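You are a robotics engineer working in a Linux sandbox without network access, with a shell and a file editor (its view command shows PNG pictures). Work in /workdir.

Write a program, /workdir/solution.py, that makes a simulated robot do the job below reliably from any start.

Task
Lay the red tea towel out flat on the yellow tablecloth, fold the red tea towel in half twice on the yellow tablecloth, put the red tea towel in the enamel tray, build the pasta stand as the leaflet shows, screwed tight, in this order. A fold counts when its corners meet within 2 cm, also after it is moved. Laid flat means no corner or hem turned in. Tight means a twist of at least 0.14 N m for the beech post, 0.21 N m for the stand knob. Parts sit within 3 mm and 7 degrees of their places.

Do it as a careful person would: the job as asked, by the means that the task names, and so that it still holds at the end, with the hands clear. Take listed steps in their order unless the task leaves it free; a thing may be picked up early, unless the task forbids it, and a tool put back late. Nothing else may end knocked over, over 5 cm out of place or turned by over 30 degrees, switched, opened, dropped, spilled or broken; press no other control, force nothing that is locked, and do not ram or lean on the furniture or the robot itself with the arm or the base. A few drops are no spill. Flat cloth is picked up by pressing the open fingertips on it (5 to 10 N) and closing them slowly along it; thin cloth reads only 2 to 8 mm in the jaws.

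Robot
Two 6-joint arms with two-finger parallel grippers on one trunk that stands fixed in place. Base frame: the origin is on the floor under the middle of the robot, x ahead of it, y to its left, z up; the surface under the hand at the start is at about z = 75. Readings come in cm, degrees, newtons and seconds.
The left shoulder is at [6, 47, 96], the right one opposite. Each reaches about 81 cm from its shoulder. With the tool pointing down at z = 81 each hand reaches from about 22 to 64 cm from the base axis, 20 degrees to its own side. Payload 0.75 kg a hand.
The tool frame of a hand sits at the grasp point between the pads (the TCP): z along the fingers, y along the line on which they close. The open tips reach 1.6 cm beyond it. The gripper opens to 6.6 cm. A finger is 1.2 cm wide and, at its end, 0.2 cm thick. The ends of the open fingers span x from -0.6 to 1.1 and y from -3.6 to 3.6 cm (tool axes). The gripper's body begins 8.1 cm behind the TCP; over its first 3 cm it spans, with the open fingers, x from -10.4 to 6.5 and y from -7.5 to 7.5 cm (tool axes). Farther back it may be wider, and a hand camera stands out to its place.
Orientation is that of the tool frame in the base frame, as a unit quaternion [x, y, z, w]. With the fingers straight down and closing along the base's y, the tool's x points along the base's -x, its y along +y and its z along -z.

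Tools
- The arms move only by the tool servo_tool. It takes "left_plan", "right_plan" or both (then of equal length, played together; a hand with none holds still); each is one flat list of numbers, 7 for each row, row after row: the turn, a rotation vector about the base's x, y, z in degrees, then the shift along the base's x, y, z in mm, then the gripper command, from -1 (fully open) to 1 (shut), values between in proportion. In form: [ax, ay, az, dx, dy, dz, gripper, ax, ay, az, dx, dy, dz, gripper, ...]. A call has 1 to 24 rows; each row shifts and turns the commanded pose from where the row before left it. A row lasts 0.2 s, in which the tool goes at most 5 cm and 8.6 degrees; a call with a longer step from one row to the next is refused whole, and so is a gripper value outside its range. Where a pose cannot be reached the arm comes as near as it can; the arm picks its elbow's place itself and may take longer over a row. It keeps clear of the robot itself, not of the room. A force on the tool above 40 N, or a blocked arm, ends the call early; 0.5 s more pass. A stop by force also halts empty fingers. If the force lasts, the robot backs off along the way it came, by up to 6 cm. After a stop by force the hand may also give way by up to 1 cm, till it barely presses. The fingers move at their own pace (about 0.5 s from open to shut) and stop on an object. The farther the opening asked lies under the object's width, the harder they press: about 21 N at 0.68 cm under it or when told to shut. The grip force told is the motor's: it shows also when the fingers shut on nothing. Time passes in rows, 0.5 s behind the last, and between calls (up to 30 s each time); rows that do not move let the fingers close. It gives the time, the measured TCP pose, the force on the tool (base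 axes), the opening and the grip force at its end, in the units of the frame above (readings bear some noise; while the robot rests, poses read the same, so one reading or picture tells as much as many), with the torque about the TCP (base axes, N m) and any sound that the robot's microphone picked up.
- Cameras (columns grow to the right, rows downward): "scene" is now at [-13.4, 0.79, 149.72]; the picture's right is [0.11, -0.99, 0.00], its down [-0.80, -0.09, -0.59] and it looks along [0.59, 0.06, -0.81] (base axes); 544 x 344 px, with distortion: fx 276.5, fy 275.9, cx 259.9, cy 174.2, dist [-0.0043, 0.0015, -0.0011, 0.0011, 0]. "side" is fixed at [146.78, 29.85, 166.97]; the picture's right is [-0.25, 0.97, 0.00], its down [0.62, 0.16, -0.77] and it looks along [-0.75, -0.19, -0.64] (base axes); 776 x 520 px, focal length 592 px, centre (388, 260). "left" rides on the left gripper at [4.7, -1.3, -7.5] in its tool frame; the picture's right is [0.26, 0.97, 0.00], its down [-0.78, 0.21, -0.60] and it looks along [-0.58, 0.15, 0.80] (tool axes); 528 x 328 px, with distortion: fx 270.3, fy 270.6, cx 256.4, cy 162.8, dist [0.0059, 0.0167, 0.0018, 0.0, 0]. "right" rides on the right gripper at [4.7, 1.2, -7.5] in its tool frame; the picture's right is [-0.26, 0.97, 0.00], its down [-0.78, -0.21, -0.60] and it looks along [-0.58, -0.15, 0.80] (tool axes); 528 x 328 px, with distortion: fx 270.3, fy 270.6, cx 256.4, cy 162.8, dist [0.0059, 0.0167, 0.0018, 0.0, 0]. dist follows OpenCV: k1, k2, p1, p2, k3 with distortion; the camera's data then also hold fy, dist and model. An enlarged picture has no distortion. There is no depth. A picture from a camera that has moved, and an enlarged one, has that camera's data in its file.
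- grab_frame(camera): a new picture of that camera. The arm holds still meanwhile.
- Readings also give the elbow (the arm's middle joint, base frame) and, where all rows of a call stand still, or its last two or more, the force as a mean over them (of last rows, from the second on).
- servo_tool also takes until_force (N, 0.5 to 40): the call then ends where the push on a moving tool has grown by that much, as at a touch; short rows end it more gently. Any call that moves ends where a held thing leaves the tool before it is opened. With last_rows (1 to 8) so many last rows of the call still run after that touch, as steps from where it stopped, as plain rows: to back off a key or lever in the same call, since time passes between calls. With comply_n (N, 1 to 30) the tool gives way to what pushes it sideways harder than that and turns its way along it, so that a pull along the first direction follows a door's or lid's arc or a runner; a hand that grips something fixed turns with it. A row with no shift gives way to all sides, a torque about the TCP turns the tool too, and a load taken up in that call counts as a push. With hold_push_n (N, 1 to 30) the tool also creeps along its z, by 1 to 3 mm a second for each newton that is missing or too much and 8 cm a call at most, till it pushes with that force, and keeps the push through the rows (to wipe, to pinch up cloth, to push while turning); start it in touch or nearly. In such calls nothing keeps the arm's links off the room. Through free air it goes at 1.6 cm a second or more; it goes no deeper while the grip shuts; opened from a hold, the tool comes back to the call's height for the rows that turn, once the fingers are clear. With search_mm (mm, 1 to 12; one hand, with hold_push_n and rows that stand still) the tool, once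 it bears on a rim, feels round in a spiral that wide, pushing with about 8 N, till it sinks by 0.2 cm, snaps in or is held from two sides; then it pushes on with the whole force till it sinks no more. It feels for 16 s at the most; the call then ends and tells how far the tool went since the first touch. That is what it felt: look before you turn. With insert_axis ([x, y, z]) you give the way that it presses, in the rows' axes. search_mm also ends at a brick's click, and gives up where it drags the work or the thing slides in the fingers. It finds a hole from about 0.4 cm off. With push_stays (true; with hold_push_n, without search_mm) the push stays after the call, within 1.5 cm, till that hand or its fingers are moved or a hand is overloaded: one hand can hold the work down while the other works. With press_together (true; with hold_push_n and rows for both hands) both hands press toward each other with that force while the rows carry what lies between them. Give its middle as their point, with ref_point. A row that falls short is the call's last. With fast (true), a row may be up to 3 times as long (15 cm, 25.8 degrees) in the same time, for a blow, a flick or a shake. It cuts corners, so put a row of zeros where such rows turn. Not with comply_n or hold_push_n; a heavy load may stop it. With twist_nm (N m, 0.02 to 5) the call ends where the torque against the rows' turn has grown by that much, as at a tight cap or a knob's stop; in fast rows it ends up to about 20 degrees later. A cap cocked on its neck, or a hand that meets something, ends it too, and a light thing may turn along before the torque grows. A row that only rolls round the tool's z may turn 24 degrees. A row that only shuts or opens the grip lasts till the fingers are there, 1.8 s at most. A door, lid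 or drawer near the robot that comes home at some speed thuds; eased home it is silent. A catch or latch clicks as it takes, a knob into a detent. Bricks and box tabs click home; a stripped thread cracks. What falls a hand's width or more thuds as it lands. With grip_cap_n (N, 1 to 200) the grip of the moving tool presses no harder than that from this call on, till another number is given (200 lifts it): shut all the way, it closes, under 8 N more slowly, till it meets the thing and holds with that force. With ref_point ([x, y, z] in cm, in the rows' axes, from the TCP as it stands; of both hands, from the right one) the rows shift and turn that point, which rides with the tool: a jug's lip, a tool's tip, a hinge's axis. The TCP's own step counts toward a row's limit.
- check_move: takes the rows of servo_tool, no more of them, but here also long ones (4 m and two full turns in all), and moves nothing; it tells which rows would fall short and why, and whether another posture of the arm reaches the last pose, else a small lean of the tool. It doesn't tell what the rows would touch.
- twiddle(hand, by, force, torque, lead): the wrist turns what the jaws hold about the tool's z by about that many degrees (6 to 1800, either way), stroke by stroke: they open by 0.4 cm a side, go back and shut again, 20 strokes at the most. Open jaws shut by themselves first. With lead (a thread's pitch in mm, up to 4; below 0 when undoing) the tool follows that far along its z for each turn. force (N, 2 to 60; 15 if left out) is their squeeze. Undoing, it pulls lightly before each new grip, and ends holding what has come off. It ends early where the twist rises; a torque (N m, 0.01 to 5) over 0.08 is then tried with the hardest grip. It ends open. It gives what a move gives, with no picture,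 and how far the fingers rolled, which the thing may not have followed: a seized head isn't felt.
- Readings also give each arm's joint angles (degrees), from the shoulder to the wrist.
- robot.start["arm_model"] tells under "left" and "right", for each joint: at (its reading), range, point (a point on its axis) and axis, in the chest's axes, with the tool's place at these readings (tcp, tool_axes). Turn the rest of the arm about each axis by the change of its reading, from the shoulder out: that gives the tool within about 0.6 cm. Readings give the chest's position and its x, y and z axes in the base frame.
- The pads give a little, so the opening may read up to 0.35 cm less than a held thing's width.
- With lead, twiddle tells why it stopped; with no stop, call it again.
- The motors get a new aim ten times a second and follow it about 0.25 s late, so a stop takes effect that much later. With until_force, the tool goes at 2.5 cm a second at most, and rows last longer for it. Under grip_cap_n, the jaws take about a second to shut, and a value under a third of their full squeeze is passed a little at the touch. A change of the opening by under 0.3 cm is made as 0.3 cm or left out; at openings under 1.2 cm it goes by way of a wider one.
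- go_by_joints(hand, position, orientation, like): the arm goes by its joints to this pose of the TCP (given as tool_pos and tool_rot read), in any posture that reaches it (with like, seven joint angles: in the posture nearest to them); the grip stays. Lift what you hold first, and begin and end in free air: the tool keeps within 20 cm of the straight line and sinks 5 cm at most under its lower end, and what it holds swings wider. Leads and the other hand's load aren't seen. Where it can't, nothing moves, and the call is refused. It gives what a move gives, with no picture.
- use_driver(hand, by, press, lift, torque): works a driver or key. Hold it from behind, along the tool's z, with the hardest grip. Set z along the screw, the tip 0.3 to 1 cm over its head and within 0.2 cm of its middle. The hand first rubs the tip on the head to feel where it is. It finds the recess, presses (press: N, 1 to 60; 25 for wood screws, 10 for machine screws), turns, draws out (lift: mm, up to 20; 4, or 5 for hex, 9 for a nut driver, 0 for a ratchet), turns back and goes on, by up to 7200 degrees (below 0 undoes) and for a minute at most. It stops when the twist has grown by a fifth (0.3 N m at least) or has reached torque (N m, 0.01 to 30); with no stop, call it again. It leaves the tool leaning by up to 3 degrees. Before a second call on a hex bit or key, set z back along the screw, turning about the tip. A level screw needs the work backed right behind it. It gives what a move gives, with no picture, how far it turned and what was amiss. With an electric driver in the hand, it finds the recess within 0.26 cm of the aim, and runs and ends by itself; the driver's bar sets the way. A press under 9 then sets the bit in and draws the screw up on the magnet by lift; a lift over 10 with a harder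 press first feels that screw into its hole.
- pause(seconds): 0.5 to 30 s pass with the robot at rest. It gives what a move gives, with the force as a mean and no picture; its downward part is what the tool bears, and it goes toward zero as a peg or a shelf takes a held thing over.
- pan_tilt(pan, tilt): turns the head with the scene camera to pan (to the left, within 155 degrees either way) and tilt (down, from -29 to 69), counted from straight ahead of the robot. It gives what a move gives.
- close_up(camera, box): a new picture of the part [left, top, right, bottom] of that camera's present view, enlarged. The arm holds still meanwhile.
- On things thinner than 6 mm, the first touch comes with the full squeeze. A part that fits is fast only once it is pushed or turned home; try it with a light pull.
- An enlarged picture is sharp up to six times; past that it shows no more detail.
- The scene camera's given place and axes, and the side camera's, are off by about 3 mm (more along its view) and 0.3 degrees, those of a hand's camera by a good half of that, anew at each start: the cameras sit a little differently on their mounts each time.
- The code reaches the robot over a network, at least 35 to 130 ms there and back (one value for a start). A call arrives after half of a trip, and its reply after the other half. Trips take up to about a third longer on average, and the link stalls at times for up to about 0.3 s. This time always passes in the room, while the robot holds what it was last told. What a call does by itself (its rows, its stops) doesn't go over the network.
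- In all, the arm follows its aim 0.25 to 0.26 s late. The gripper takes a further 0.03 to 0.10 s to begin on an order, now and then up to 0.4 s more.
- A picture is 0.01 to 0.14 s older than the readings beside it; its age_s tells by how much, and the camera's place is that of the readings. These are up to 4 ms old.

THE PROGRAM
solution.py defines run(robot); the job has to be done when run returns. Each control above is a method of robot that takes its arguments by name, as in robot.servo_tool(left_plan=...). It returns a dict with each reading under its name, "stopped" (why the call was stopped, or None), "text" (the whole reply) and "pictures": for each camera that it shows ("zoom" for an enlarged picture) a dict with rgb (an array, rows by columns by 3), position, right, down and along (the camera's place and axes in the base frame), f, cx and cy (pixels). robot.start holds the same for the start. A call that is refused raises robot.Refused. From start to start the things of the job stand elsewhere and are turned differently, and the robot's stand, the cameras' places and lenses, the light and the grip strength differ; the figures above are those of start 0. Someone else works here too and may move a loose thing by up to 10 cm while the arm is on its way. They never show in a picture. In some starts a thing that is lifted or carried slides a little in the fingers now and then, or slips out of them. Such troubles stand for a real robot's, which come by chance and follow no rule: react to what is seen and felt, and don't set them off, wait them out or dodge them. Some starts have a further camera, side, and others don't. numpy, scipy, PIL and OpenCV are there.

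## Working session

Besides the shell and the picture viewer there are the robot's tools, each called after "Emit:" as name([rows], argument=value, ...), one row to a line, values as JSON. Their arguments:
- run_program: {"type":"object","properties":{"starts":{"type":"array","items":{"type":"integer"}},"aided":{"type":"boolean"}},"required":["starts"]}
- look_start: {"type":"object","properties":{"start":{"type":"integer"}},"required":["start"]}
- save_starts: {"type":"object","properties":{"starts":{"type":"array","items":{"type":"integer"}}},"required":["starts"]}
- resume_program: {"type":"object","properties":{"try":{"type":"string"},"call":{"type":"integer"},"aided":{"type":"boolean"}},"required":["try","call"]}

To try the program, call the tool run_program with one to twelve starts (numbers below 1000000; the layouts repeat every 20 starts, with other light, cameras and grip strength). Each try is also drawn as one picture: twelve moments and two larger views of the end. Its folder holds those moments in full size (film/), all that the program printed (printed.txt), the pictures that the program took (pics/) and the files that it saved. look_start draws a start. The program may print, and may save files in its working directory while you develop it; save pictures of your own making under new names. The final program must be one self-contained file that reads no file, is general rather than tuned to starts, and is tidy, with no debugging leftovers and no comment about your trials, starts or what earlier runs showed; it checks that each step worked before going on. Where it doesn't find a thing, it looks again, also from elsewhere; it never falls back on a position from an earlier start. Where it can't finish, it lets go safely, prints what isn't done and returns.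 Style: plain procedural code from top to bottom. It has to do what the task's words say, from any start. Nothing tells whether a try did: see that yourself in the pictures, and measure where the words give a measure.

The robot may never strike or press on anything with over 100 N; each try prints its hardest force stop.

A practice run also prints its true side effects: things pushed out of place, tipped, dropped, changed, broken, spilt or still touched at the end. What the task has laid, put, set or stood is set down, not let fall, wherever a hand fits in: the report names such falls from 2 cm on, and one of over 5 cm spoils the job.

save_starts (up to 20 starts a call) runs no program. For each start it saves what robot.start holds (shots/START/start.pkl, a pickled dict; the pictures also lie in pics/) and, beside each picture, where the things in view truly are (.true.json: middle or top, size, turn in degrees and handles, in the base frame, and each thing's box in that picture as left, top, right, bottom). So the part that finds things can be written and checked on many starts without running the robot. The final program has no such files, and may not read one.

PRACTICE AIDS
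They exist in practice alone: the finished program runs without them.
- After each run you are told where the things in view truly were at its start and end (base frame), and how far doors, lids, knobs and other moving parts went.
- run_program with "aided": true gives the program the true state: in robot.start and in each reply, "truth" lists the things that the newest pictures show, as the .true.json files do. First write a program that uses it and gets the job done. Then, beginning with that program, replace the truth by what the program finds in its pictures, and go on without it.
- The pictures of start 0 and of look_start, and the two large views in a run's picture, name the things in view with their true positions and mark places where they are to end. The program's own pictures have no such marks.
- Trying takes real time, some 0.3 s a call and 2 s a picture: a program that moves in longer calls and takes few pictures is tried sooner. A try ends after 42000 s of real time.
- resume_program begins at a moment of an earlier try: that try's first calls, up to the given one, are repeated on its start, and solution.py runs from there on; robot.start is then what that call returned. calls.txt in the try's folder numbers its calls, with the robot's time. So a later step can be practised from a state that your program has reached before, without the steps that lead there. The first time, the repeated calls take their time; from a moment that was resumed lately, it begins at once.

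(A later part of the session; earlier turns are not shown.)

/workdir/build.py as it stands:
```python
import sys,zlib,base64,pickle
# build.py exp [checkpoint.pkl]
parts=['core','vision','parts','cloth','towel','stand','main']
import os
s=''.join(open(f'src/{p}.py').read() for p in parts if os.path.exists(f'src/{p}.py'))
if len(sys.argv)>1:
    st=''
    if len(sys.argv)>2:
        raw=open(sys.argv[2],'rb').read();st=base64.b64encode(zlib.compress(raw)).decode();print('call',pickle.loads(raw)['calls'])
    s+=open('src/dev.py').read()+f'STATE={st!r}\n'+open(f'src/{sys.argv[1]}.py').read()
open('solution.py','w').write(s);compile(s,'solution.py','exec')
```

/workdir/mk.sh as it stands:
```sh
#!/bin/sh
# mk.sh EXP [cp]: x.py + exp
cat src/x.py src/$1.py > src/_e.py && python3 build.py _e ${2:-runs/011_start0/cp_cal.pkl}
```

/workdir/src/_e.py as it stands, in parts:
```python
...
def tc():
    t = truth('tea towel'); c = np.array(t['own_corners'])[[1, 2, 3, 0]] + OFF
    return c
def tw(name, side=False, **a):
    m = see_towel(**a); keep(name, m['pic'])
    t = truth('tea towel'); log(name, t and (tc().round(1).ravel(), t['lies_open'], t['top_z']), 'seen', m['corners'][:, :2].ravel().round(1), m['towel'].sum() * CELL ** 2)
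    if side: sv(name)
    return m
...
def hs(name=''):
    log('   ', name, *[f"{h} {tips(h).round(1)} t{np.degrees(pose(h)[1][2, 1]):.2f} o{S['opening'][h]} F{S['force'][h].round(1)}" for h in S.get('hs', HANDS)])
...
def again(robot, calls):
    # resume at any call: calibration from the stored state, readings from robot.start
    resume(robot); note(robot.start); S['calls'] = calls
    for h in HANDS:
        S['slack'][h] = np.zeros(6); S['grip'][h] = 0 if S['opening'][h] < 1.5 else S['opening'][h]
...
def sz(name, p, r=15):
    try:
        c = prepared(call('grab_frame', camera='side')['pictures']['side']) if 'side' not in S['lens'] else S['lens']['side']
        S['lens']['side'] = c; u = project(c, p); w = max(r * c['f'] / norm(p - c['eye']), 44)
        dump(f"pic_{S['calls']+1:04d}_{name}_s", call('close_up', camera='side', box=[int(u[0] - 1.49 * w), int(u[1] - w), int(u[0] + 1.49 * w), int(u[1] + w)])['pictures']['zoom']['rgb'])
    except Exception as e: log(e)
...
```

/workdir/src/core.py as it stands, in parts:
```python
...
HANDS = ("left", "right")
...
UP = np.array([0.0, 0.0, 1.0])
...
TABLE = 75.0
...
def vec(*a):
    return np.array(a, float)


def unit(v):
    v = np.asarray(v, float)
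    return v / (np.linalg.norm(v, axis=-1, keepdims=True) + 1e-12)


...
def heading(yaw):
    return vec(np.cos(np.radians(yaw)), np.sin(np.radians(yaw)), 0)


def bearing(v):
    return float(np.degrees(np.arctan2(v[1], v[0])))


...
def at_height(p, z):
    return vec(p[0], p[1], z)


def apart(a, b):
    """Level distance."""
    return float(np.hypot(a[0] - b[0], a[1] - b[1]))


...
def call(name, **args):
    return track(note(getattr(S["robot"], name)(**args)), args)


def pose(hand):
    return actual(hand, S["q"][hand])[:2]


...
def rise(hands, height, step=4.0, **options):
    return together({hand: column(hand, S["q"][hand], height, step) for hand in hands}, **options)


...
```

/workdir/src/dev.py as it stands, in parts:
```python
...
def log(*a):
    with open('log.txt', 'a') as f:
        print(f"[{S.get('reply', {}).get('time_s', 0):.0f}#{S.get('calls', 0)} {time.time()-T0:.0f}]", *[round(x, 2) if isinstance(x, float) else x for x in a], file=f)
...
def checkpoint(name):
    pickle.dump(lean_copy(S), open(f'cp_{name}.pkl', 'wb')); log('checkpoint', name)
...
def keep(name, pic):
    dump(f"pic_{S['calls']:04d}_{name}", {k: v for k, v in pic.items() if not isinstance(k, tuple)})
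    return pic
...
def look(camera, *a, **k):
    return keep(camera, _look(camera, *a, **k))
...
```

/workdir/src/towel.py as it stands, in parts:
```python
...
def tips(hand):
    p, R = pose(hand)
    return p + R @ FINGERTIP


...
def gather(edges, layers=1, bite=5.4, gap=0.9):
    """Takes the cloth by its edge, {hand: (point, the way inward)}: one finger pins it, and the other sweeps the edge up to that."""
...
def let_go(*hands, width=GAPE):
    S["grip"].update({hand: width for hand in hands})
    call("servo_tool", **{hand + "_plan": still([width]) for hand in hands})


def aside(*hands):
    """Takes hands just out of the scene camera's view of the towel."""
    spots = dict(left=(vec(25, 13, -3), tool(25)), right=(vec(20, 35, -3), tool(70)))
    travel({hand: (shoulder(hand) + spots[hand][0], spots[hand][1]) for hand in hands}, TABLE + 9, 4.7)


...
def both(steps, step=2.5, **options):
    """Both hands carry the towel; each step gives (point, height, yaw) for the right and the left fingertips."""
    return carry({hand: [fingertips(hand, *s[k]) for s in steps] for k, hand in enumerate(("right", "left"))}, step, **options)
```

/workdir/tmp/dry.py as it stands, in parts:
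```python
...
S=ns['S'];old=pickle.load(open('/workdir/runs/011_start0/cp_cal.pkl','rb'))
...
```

View /workdir/tmp/m.png

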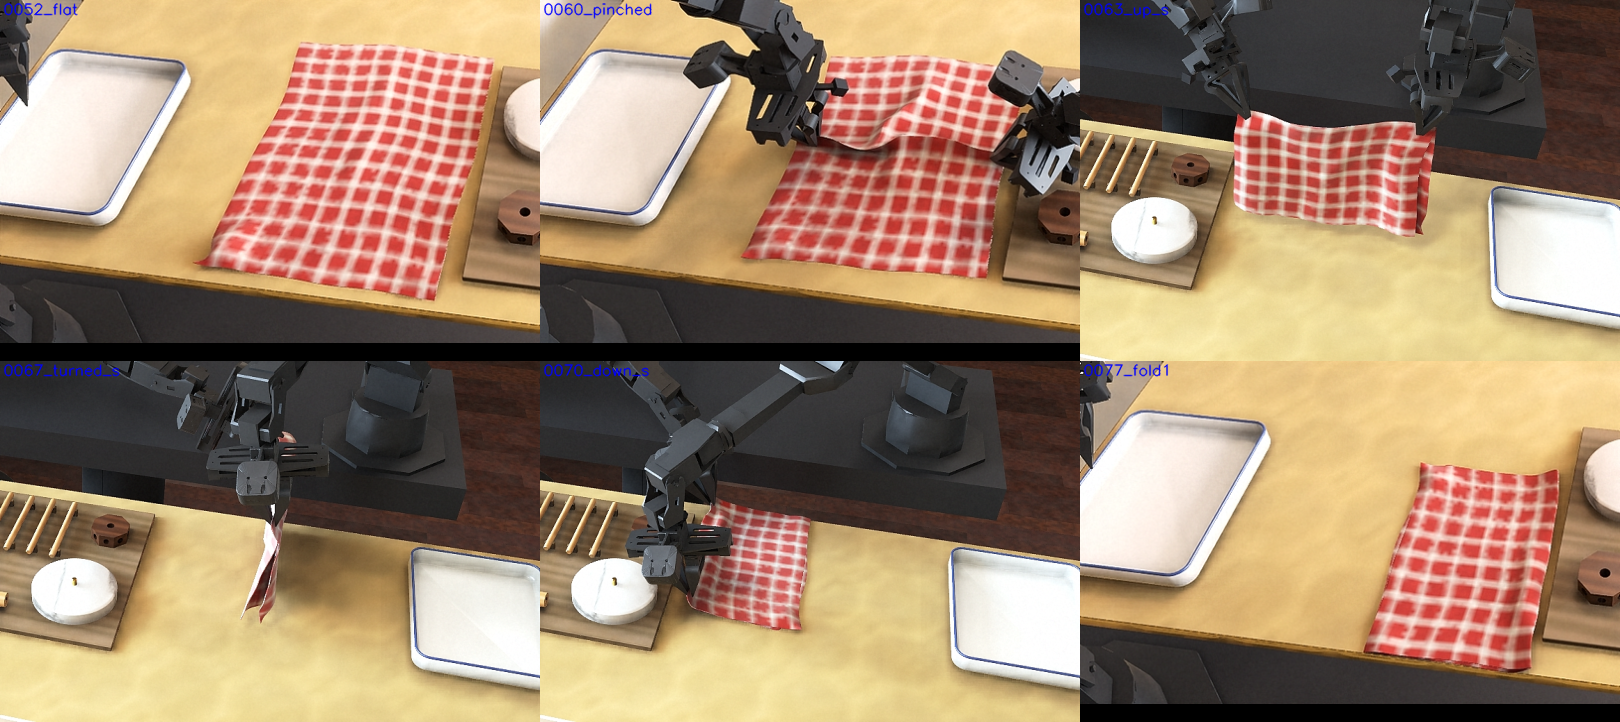

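```bash
cd /workdir
cat > src/e21.py <<'E'

def errs(name, pairs):
    t = tc(); log('   ERR', name, *[(t[a] - t[b]).round(1) for a, b in pairs])
def arc(half, held, short, drop):
    r = half - held + 1.2
    last = np.degrees(np.arcsin(drop / r))
    return [(half - r * np.cos(np.radians(a)), r * np.sin(np.radians(a))) for a in np.linspace(88, last, 6)[:-1]] + [(short, drop)]
def foldy(short=1.2, drop=4.0):
    c = tc(); u = unit(at_height(c[1] - c[0], 0)); v = np.cross(UP, u)
    if not gather(dict(right=(c[0] + 1.3 * v, u), left=(c[1] + 1.3 * v, -u))): return hs('empty')
    hs('pinched'); tw('pinched', 1)
    r, l = tips('right'), tips('left'); span = apart(r, l) + 0.6; inset = (r - c[0]) @ u
    yr, yl = (bearing(-pose(h)[1][:, 0]) for h in ('right', 'left')); log(span, inset, yr, yl)
    def bar(x, y, h, a=0): return (vec(x, y, 0), h, 90 + a), (vec(x, y, 0) + span * heading(a), h, -90 + a)
    X = 28.6
    if not both([((r, 2, yr), (l, 2, yl)), bar(X, 18, 14), bar(X, 18, 24), bar(X, 12.5, 29.5)], 3): return hs('lost')
    call('pause', seconds=0.7); hs('hang'); tw('hang', 1)
    both([bar(X, y, h) for y, h in ((15, 28), (19, 25), (24, 20), (28, 15), (29, 13.5))], 14, fast=True); hs('half'); tw('half', 1); checkpoint('half')
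    t = tc(); a = bearing(t[2] - t[3]); o = (t[2] + t[3]) / 2 - span / 2 * heading(a)
    def over(d, h): p = o + d * heading(a + 90); return bar(p[0], p[1], h, a)
    both([over(*s) for s in arc(13.85, 1.2, short, drop)], 2); both([over(short, drop)], 1); hs('over'); tw('over', 1)
    let_go(*HANDS); rise(HANDS, TABLE + 10); aside(*HANDS); tw('fold1', 1); errs('fold1', ((0, 3), (1, 2))); checkpoint('fold1')
    return True
def run(robot):
    again(robot, 51); m = tw('flat'); keep('curl', look('scene', tc()[3] + vec(3, -3, 0), 5)); sz('curl', tc()[3] + vec(3, -3, 0), 5)
    foldy()
E
cat > tmp/d2.py <<'E'
exec(open('/workdir/tmp/dry.py').read())
C=np.array([[24.6,14,75.1],[62.3,13,75.1],[61.8,41,75.1],[25,41.6,75.9]])
seq=eval(sys.argv[1]) if len(sys.argv)>1 else {}
def tw_(name,*a,**k):
    global C
    if name in seq: C=np.c_[np.reshape(seq[name],(4,2)),np.full(4,75.)]
    print('tw',name); return {}
ns.update(tw=tw_,tc=lambda:C,again=lambda *a:0,keep=lambda *a:0,errs=lambda *a:0,press=lambda *a:0,close_along=lambda d,p:[S['opening'].update({h:.3}) for h in d] or 1)
exec(open('/workdir/tmp/d2x.py').read())
ns['run'](R)
E
echo > tmp/d2x.py
./mk.sh e21 runs/019_start0/cp_laid.pkl && python3 tmp/d2.py "dict(half=(23.5,29,61,29,61.2,14,23.5,14))" 2>&1 | cut -c1-170
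```

```text
call 39
tw flat
travel right 12 maxstep 9.0 lo [ 54.  29.  45.   0.  57. -24.] hi [69. 58. 55. 10. 96. 54.] [26.9 15.  79.7]
travel left 12 maxstep 7.0 lo [20.  1. 46.  0. 65. 29.] hi [29. 59. 89. 36. 91. 97.] [60.1 14.7 79.7]
tw pinched
both right 36 maxstep 6.0 lo [ 69.  35.  44.   1.  50. -25.] hi [ 71.  62.  48.  10.  67. -18.] [ 28.6  12.5 104.5]
both left 36 maxstep 9.0 lo [ 21.  35.  45.  -2.  57. -65.] hi [ 31.  63.  51.  37.  65. 117.] [ 62.4  12.5 104.5]
tw hang
both right 6 maxstep 23.0 lo [ 69.  35.  43.  -0.  -3. -22.] hi [ 73.  65.  45.   3.  67. -17.] [28.6 29.  88.5]
both left 6 maxstep 6.0 lo [ 18.  35.  47.   2.  57. -74.] hi [ 31.  47.  49.   2.  76. -60.] [62.4 29.  88.5]
tw half
both right 14 maxstep 9.0 lo [ 72.  54.  43.  -5.  -3. -20.] hi [ 75.  65.  47.   3.  59. -11.] [25.4 15.2 79. ]
both left 14 maxstep 4.0 lo [ 18.  46.  46.   2.  62. -74.] hi [ 31.  56.  49.   3.  83. -61.] [59.3 15.2 79. ]
tw over
travel left 15 maxstep 6.0 lo [-28.  -9.  46.   2.  62. -61.] hi [ 31.  53. 126.   2.  68.  -6.] [30.7 59.9 91.4]
travel right 15 maxstep 7.0 lo [ 60.  13.  42.   1.  63. -19.] hi [ 72.  56.  99.   1.  69. -11.] [ 25.9 -12.3  91.4]
tw fold1
```

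```bash
cd /workdir && cat src/e21.py && cat src/towel.py && cat src/x.py
```

```text
def errs(name, pairs):
    t = tc(); log('   ERR', name, *[(t[a] - t[b]).round(1) for a, b in pairs])
def arc(half, held, short, drop):
    r = half - held + 1.2
    last = np.degrees(np.arcsin(drop / r))
    return [(half - r * np.cos(np.radians(a)), r * np.sin(np.radians(a))) for a in np.linspace(88, last, 6)[:-1]] + [(short, drop)]
def foldy(short=1.2, drop=4.0):
    c = tc(); u = unit(at_height(c[1] - c[0], 0)); v = np.cross(UP, u)
    if not gather(dict(right=(c[0] + 1.3 * v, u), left=(c[1] + 1.3 * v, -u))): return hs('empty')
    hs('pinched'); tw('pinched', 1)
    r, l = tips('right'), tips('left'); span = apart(r, l) + 0.6; inset = (r - c[0]) @ u
    yr, yl = (bearing(-pose(h)[1][:, 0]) for h in ('right', 'left')); log(span, inset, yr, yl)
    def bar(x, y, h, a=0): return (vec(x, y, 0), h, 90 + a), (vec(x, y, 0) + span * heading(a), h, -90 + a)
    X = 28.6
    if not both([((r, 2, yr), (l, 2, yl)), bar(X, 18, 14), bar(X, 18, 24), bar(X, 12.5, 29.5)], 3): return hs('lost')
    call('pause', seconds=0.7); hs('hang'); tw('hang', 1)
    both([bar(X, y, h) for y, h in ((15, 28), (19, 25), (24, 20), (28, 15), (29, 13.5))], 14, fast=True); hs('half'); tw('half', 1); checkpoint('half')
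    t = tc(); a = bearing(t[2] - t[3]); o = (t[2] + t[3]) / 2 - span / 2 * heading(a)
    def over(d, h): p = o + d * heading(a + 90); return bar(p[0], p[1], h, a)
    both([over(*s) for s in arc(13.85, 1.2, short, drop)], 2); both([over(short, drop)], 1); hs('over'); tw('over', 1)
    let_go(*HANDS); rise(HANDS, TABLE + 10); aside(*HANDS); tw('fold1', 1); errs('fold1', ((0, 3), (1, 2))); checkpoint('fold1')
    return True
def run(robot):
    again(robot, 51); m = tw('flat'); keep('curl', look('scene', tc()[3] + vec(3, -3, 0), 5)); sz('curl', tc()[3] + vec(3, -3, 0), 5)
    foldy()


# ---------------------------------------------------------------- handling the towel

FINGERTIP = vec(0.35, 0, TIP)
GAPE, BITE = 5.0, 5.1  # how wide a pinch begins, and how far from the edge it then holds the cloth
INSET = BITE - GAPE / 2


def fingertips(hand, point, height, yaw):
    """The tool pose with the fingertips at that height over point, closing across yaw; the fingers lean only as far as the reach asks."""
    point = at_height(point, TABLE + height)
    out = bearing(point - shoulder(hand))
    toward = out + wrap(yaw - out, 180) * (height < 1)
    for lean in range(0, 84, 2):
        R = rot(lean * heading(toward - 90)) @ tool(yaw)
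        if norm(point - R @ (FINGERTIP + 20 * UP) - shoulder(hand)) < REACH - 1:
            break
    return point - R @ FINGERTIP, R


def tips(hand):
    p, R = pose(hand)
    return p + R @ FINGERTIP


def hover(goals, opening):
    """Brings the fingertips to just above the cloth, {hand: the pose 0.7 cm over it}."""
    goals = {hand: (p - 0.7 * at_height(R[:, 2], 0), R) for hand, (p, R) in goals.items()}
    travel({hand: (p + 4 * UP, R) for hand, (p, R) in goals.items()}, TABLE + 8, opening=opening)
    reach(goals, 0.5, 2.0)


def bear(plans, push, **options):
    """Plays rows, {hand: rows}, while the fingertips keep up a push on the cloth."""
    stopped = call("servo_tool", **{hand + "_plan": rows for hand, rows in plans.items()}, hold_push_n=push, insert_axis=[0, 0, -1], **options)["stopped"]
    hs('bear')
    for hand in plans:
        pushed(hand, -UP)
    return not stopped


def press(slopes, push):
    """Presses the open fingertips on the cloth, and turns each hand till its closing line has its slope, {hand: degrees}."""
    for k in range(4):
        lines = {hand: pose(hand)[1][:, 1] for hand in slopes}
        turns = {hand: turn_onto(y, unit(at_height(y, 0)) + np.radians(slopes[hand]) * UP) for hand, y in lines.items()}
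        if k and all(norm(rotvec(turns[hand])) < 0.4 and S["force"][hand][2] > 0.7 * push for hand in slopes):
            break
        bear({hand: row((ORIGIN, LEVEL), (ORIGIN, turn), S["grip"][hand]) + still([S["grip"][hand]] * (2 if k else 4))
              for hand, turn in turns.items()}, push, push_stays=True)


def close_along(drifts, push):
    """Shuts the pressed fingers slowly; each hand goes along by its drift for each cm that they shut."""
    for _ in range(3):
        start = max(S["opening"][hand] for hand in drifts)
        openings = [start, *np.arange(start - 0.55, 1.2, -0.55), 0]
        if bear({hand: sum((row((ORIGIN, LEVEL), ((a - max(b, 0.6)) * drift, LEVEL), b) for a, b in zip(openings, openings[1:])), []) + still([0])
                 for hand, drift in drifts.items()}, push):
            break
    S["grip"].update(dict.fromkeys(drifts, 0))
    return min(S["opening"][hand] for hand in drifts) > 0.08


def gather(edges, layers=1, bite=5.4, gap=0.9):
    """Takes the cloth by its edge, {hand: (point, the way inward)}: one finger pins it, and the other sweeps the edge up to that."""
    goals, slopes = {}, {}
    for hand, (point, inward) in edges.items():
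        out = bearing(point - shoulder(hand)) + 50 * (hand == "left")
        goals[hand] = fingertips(hand, point + (bite - gap) / 2 * inward, 0.7, out + wrap(bearing(inward) + 90 - out, 180))
        slopes[hand] = (0.8 * layers - 0.3) * np.sign(goals[hand][1][:, 1] @ inward)
    hover(goals, bite + gap)
    press(slopes, 7)
    return close_along({hand: inward / 2 for hand, (_, inward) in edges.items()}, 7)


def stroke(p, by):
    """The left hand presses its shut fingertips on the cloth at p and slides the top layer along."""
    hover({"left": fingertips("left", p, 0.7, bearing(p - shoulder("left")))}, 0)
    bear({"left": still([0] * 6)}, 5, push_stays=True)
    move("left", pose("left")[0] + at_height(by, 0), step=0.5, hold_push_n=5, insert_axis=[0, 0, -1])
    hs('stroked')
    pushed("left", -UP)
    rise(["left"], TABLE + 5, rest=0)


def let_go(*hands, width=GAPE):
    S["grip"].update({hand: width for hand in hands})
    call("servo_tool", **{hand + "_plan": still([width]) for hand in hands})


def aside(*hands):
    """Takes hands just out of the scene camera's view of the towel."""
    spots = dict(left=(vec(25, 13, -3), tool(25)), right=(vec(20, 35, -3), tool(70)))
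    travel({hand: (shoulder(hand) + spots[hand][0], spots[hand][1]) for hand in hands}, TABLE + 9, 4.7)


def see_towel(z=TABLE + 0.2):
    pic = look("scene", box_corners((21, 66), (8, 62), (TABLE,)))
    m = table_map(pic, z)
    m["outline"], m["pic"] = largest(m["towel"]), pic
    m["corners"] = places(four_corners(m["outline"]))
    return m


def matched(corners, goal):
    """The corners in the order in which they lie nearest to those of goal."""
    return min((np.roll(corners, k, 0) for k in range(4)), key=lambda c: ((c - goal) ** 2).sum())


def inward_at(corners, k):
    return unit(unit(corners[k - 1] - corners[k]) + unit(corners[k - 3] - corners[k]))


def move_tray(tray, goal):
    """Slides the tray by its outer wall."""
    (p0, R0), (p1, R1) = ((at_height(c + heading(yaw + 90) * TRAY[1] / 2, TABLE + RIM + 0.2), tool(yaw)) for c, yaw in (tray, goal))
    travel({"left": (p0 + 4 * UP, R0)}, TABLE + 10, opening=4)
    reach({"left": (p0, R0)}, step=1.5)
    grip("left", 0)
    reach({"left": (p1 + 0.2 * UP, R1)}, step=1.2)
    let_go("left")


def drag(p, across, path, turn=0.0):
    """The left hand pinches the cloth at p, closing along across, and takes its fingertips along path: (point, height), ..."""
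    out = bearing(p - shoulder("left"))
    yaw = out + wrap(bearing(across) + 90 - out, 180)
    held = pinch({"left": (p, yaw)})
    hs('drag')
    if held:
        held = carry({"left": [fingertips("left", *spot, yaw + turn * k / len(path)) for k, spot in enumerate([(p, 1.5), *path])]})
    hs('end')
    let_go("left")
    return held


def pull_corner(corners, goal, k):
    """Draws a corner of the towel out to its place."""
    now, then = inward_at(corners, k), inward_at(goal, k)
    return drag(corners[k] + INSET * now, now, [(goal[k] + (BITE - 0.5) * then, 2.5)], wrap(bearing(then) - bearing(now)))


def both(steps, step=2.5, **options):
    """Both hands carry the towel; each step gives (point, height, yaw) for the right and the left fingertips."""
    return carry({hand: [fingertips(hand, *s[k]) for s in steps] for k, hand in enumerate(("right", "left"))}, step, **options)
OFF = vec(0.4, 0.25, 0)
def tc():
    t = truth('tea towel'); c = np.array(t['own_corners'])[[1, 2, 3, 0]] + OFF
    return c
def tw(name, side=False, **a):
    m = see_towel(**a); keep(name, m['pic'])
    t = truth('tea towel'); log(name, t and (tc().round(1).ravel(), t['lies_open'], t['top_z']), 'seen', m['corners'][:, :2].ravel().round(1), m['towel'].sum() * CELL ** 2)
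    if side: sv(name)
    return m
def sv(name):
    if 'side' in S['robot'].start.get('pictures', {'side': 1}) or 1:
        try: dump(f"pic_{S['calls']+1:04d}_{name}_s", call('close_up', camera='side', box=[330, 130, 690, 371])['pictures']['zoom']['rgb'])
        except Exception as e: log(e)
def hs(name=''):
    log('   ', name, *[f"{h} {tips(h).round(1)} t{np.degrees(pose(h)[1][2, 1]):.2f} o{S['opening'][h]} F{S['force'][h].round(1)}" for h in S.get('hs', HANDS)])
def fresh(robot):
    old = pickle.loads(zlib.decompress(base64.b64decode(STATE)))
    setup(robot); mount_cameras(robot.start)
    for k in ('errors', 'mount', 'parts'): S[k] = old[k]
    follow(lines({'left': [(shoulder('left') + vec(27, 12, 3), tool(20))], 'right': [(shoulder('right') + vec(22, 33, 3), tool(50))]}, 4.5)); point_head(8, 50)
def again(robot, calls):
    # resume at any call: calibration from the stored state, readings from robot.start
    resume(robot); note(robot.start); S['calls'] = calls
    for h in HANDS:
        S['slack'][h] = np.zeros(6); S['grip'][h] = 0 if S['opening'][h] < 1.5 else S['opening'][h]
def tp(name):
    if name == 'rod':
        h = truth('hub'); rods = [o for o in S['truth'] if 'rod' in o['name'] and o['centre'][2] > 80]
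        return h and log('   rods', *[f"{bearing(vec(*o['centre']) - h['centre']):.0f}:{ROD + FACE - apart(o['centre'], h['centre']):.2f}/{o['tilt']}" for o in rods])
    for o in S['truth']:
        if name in o['name']: log('   true', o['name'], np.array(o['centre']) + OFF, {k: v for k, v in o.items() if k not in ('name', 'centre', 'size', 'box')})
def sz(name, p, r=15):
    try:
        c = prepared(call('grab_frame', camera='side')['pictures']['side']) if 'side' not in S['lens'] else S['lens']['side']
        S['lens']['side'] = c; u = project(c, p); w = max(r * c['f'] / norm(p - c['eye']), 44)
        dump(f"pic_{S['calls']+1:04d}_{name}_s", call('close_up', camera='side', box=[int(u[0] - 1.49 * w), int(u[1] - w), int(u[0] + 1.49 * w), int(u[1] + w)])['pictures']['zoom']['rgb'])
    except Exception as e: log(e)
def text(r): log('   |', ' '.join(l for l in r['text'].split('\n') if not any(k in l for k in ('_tool_', 'elbow', 'joint', 'chest', 'head pan', 'time_s', 'right_')))[:600])
```

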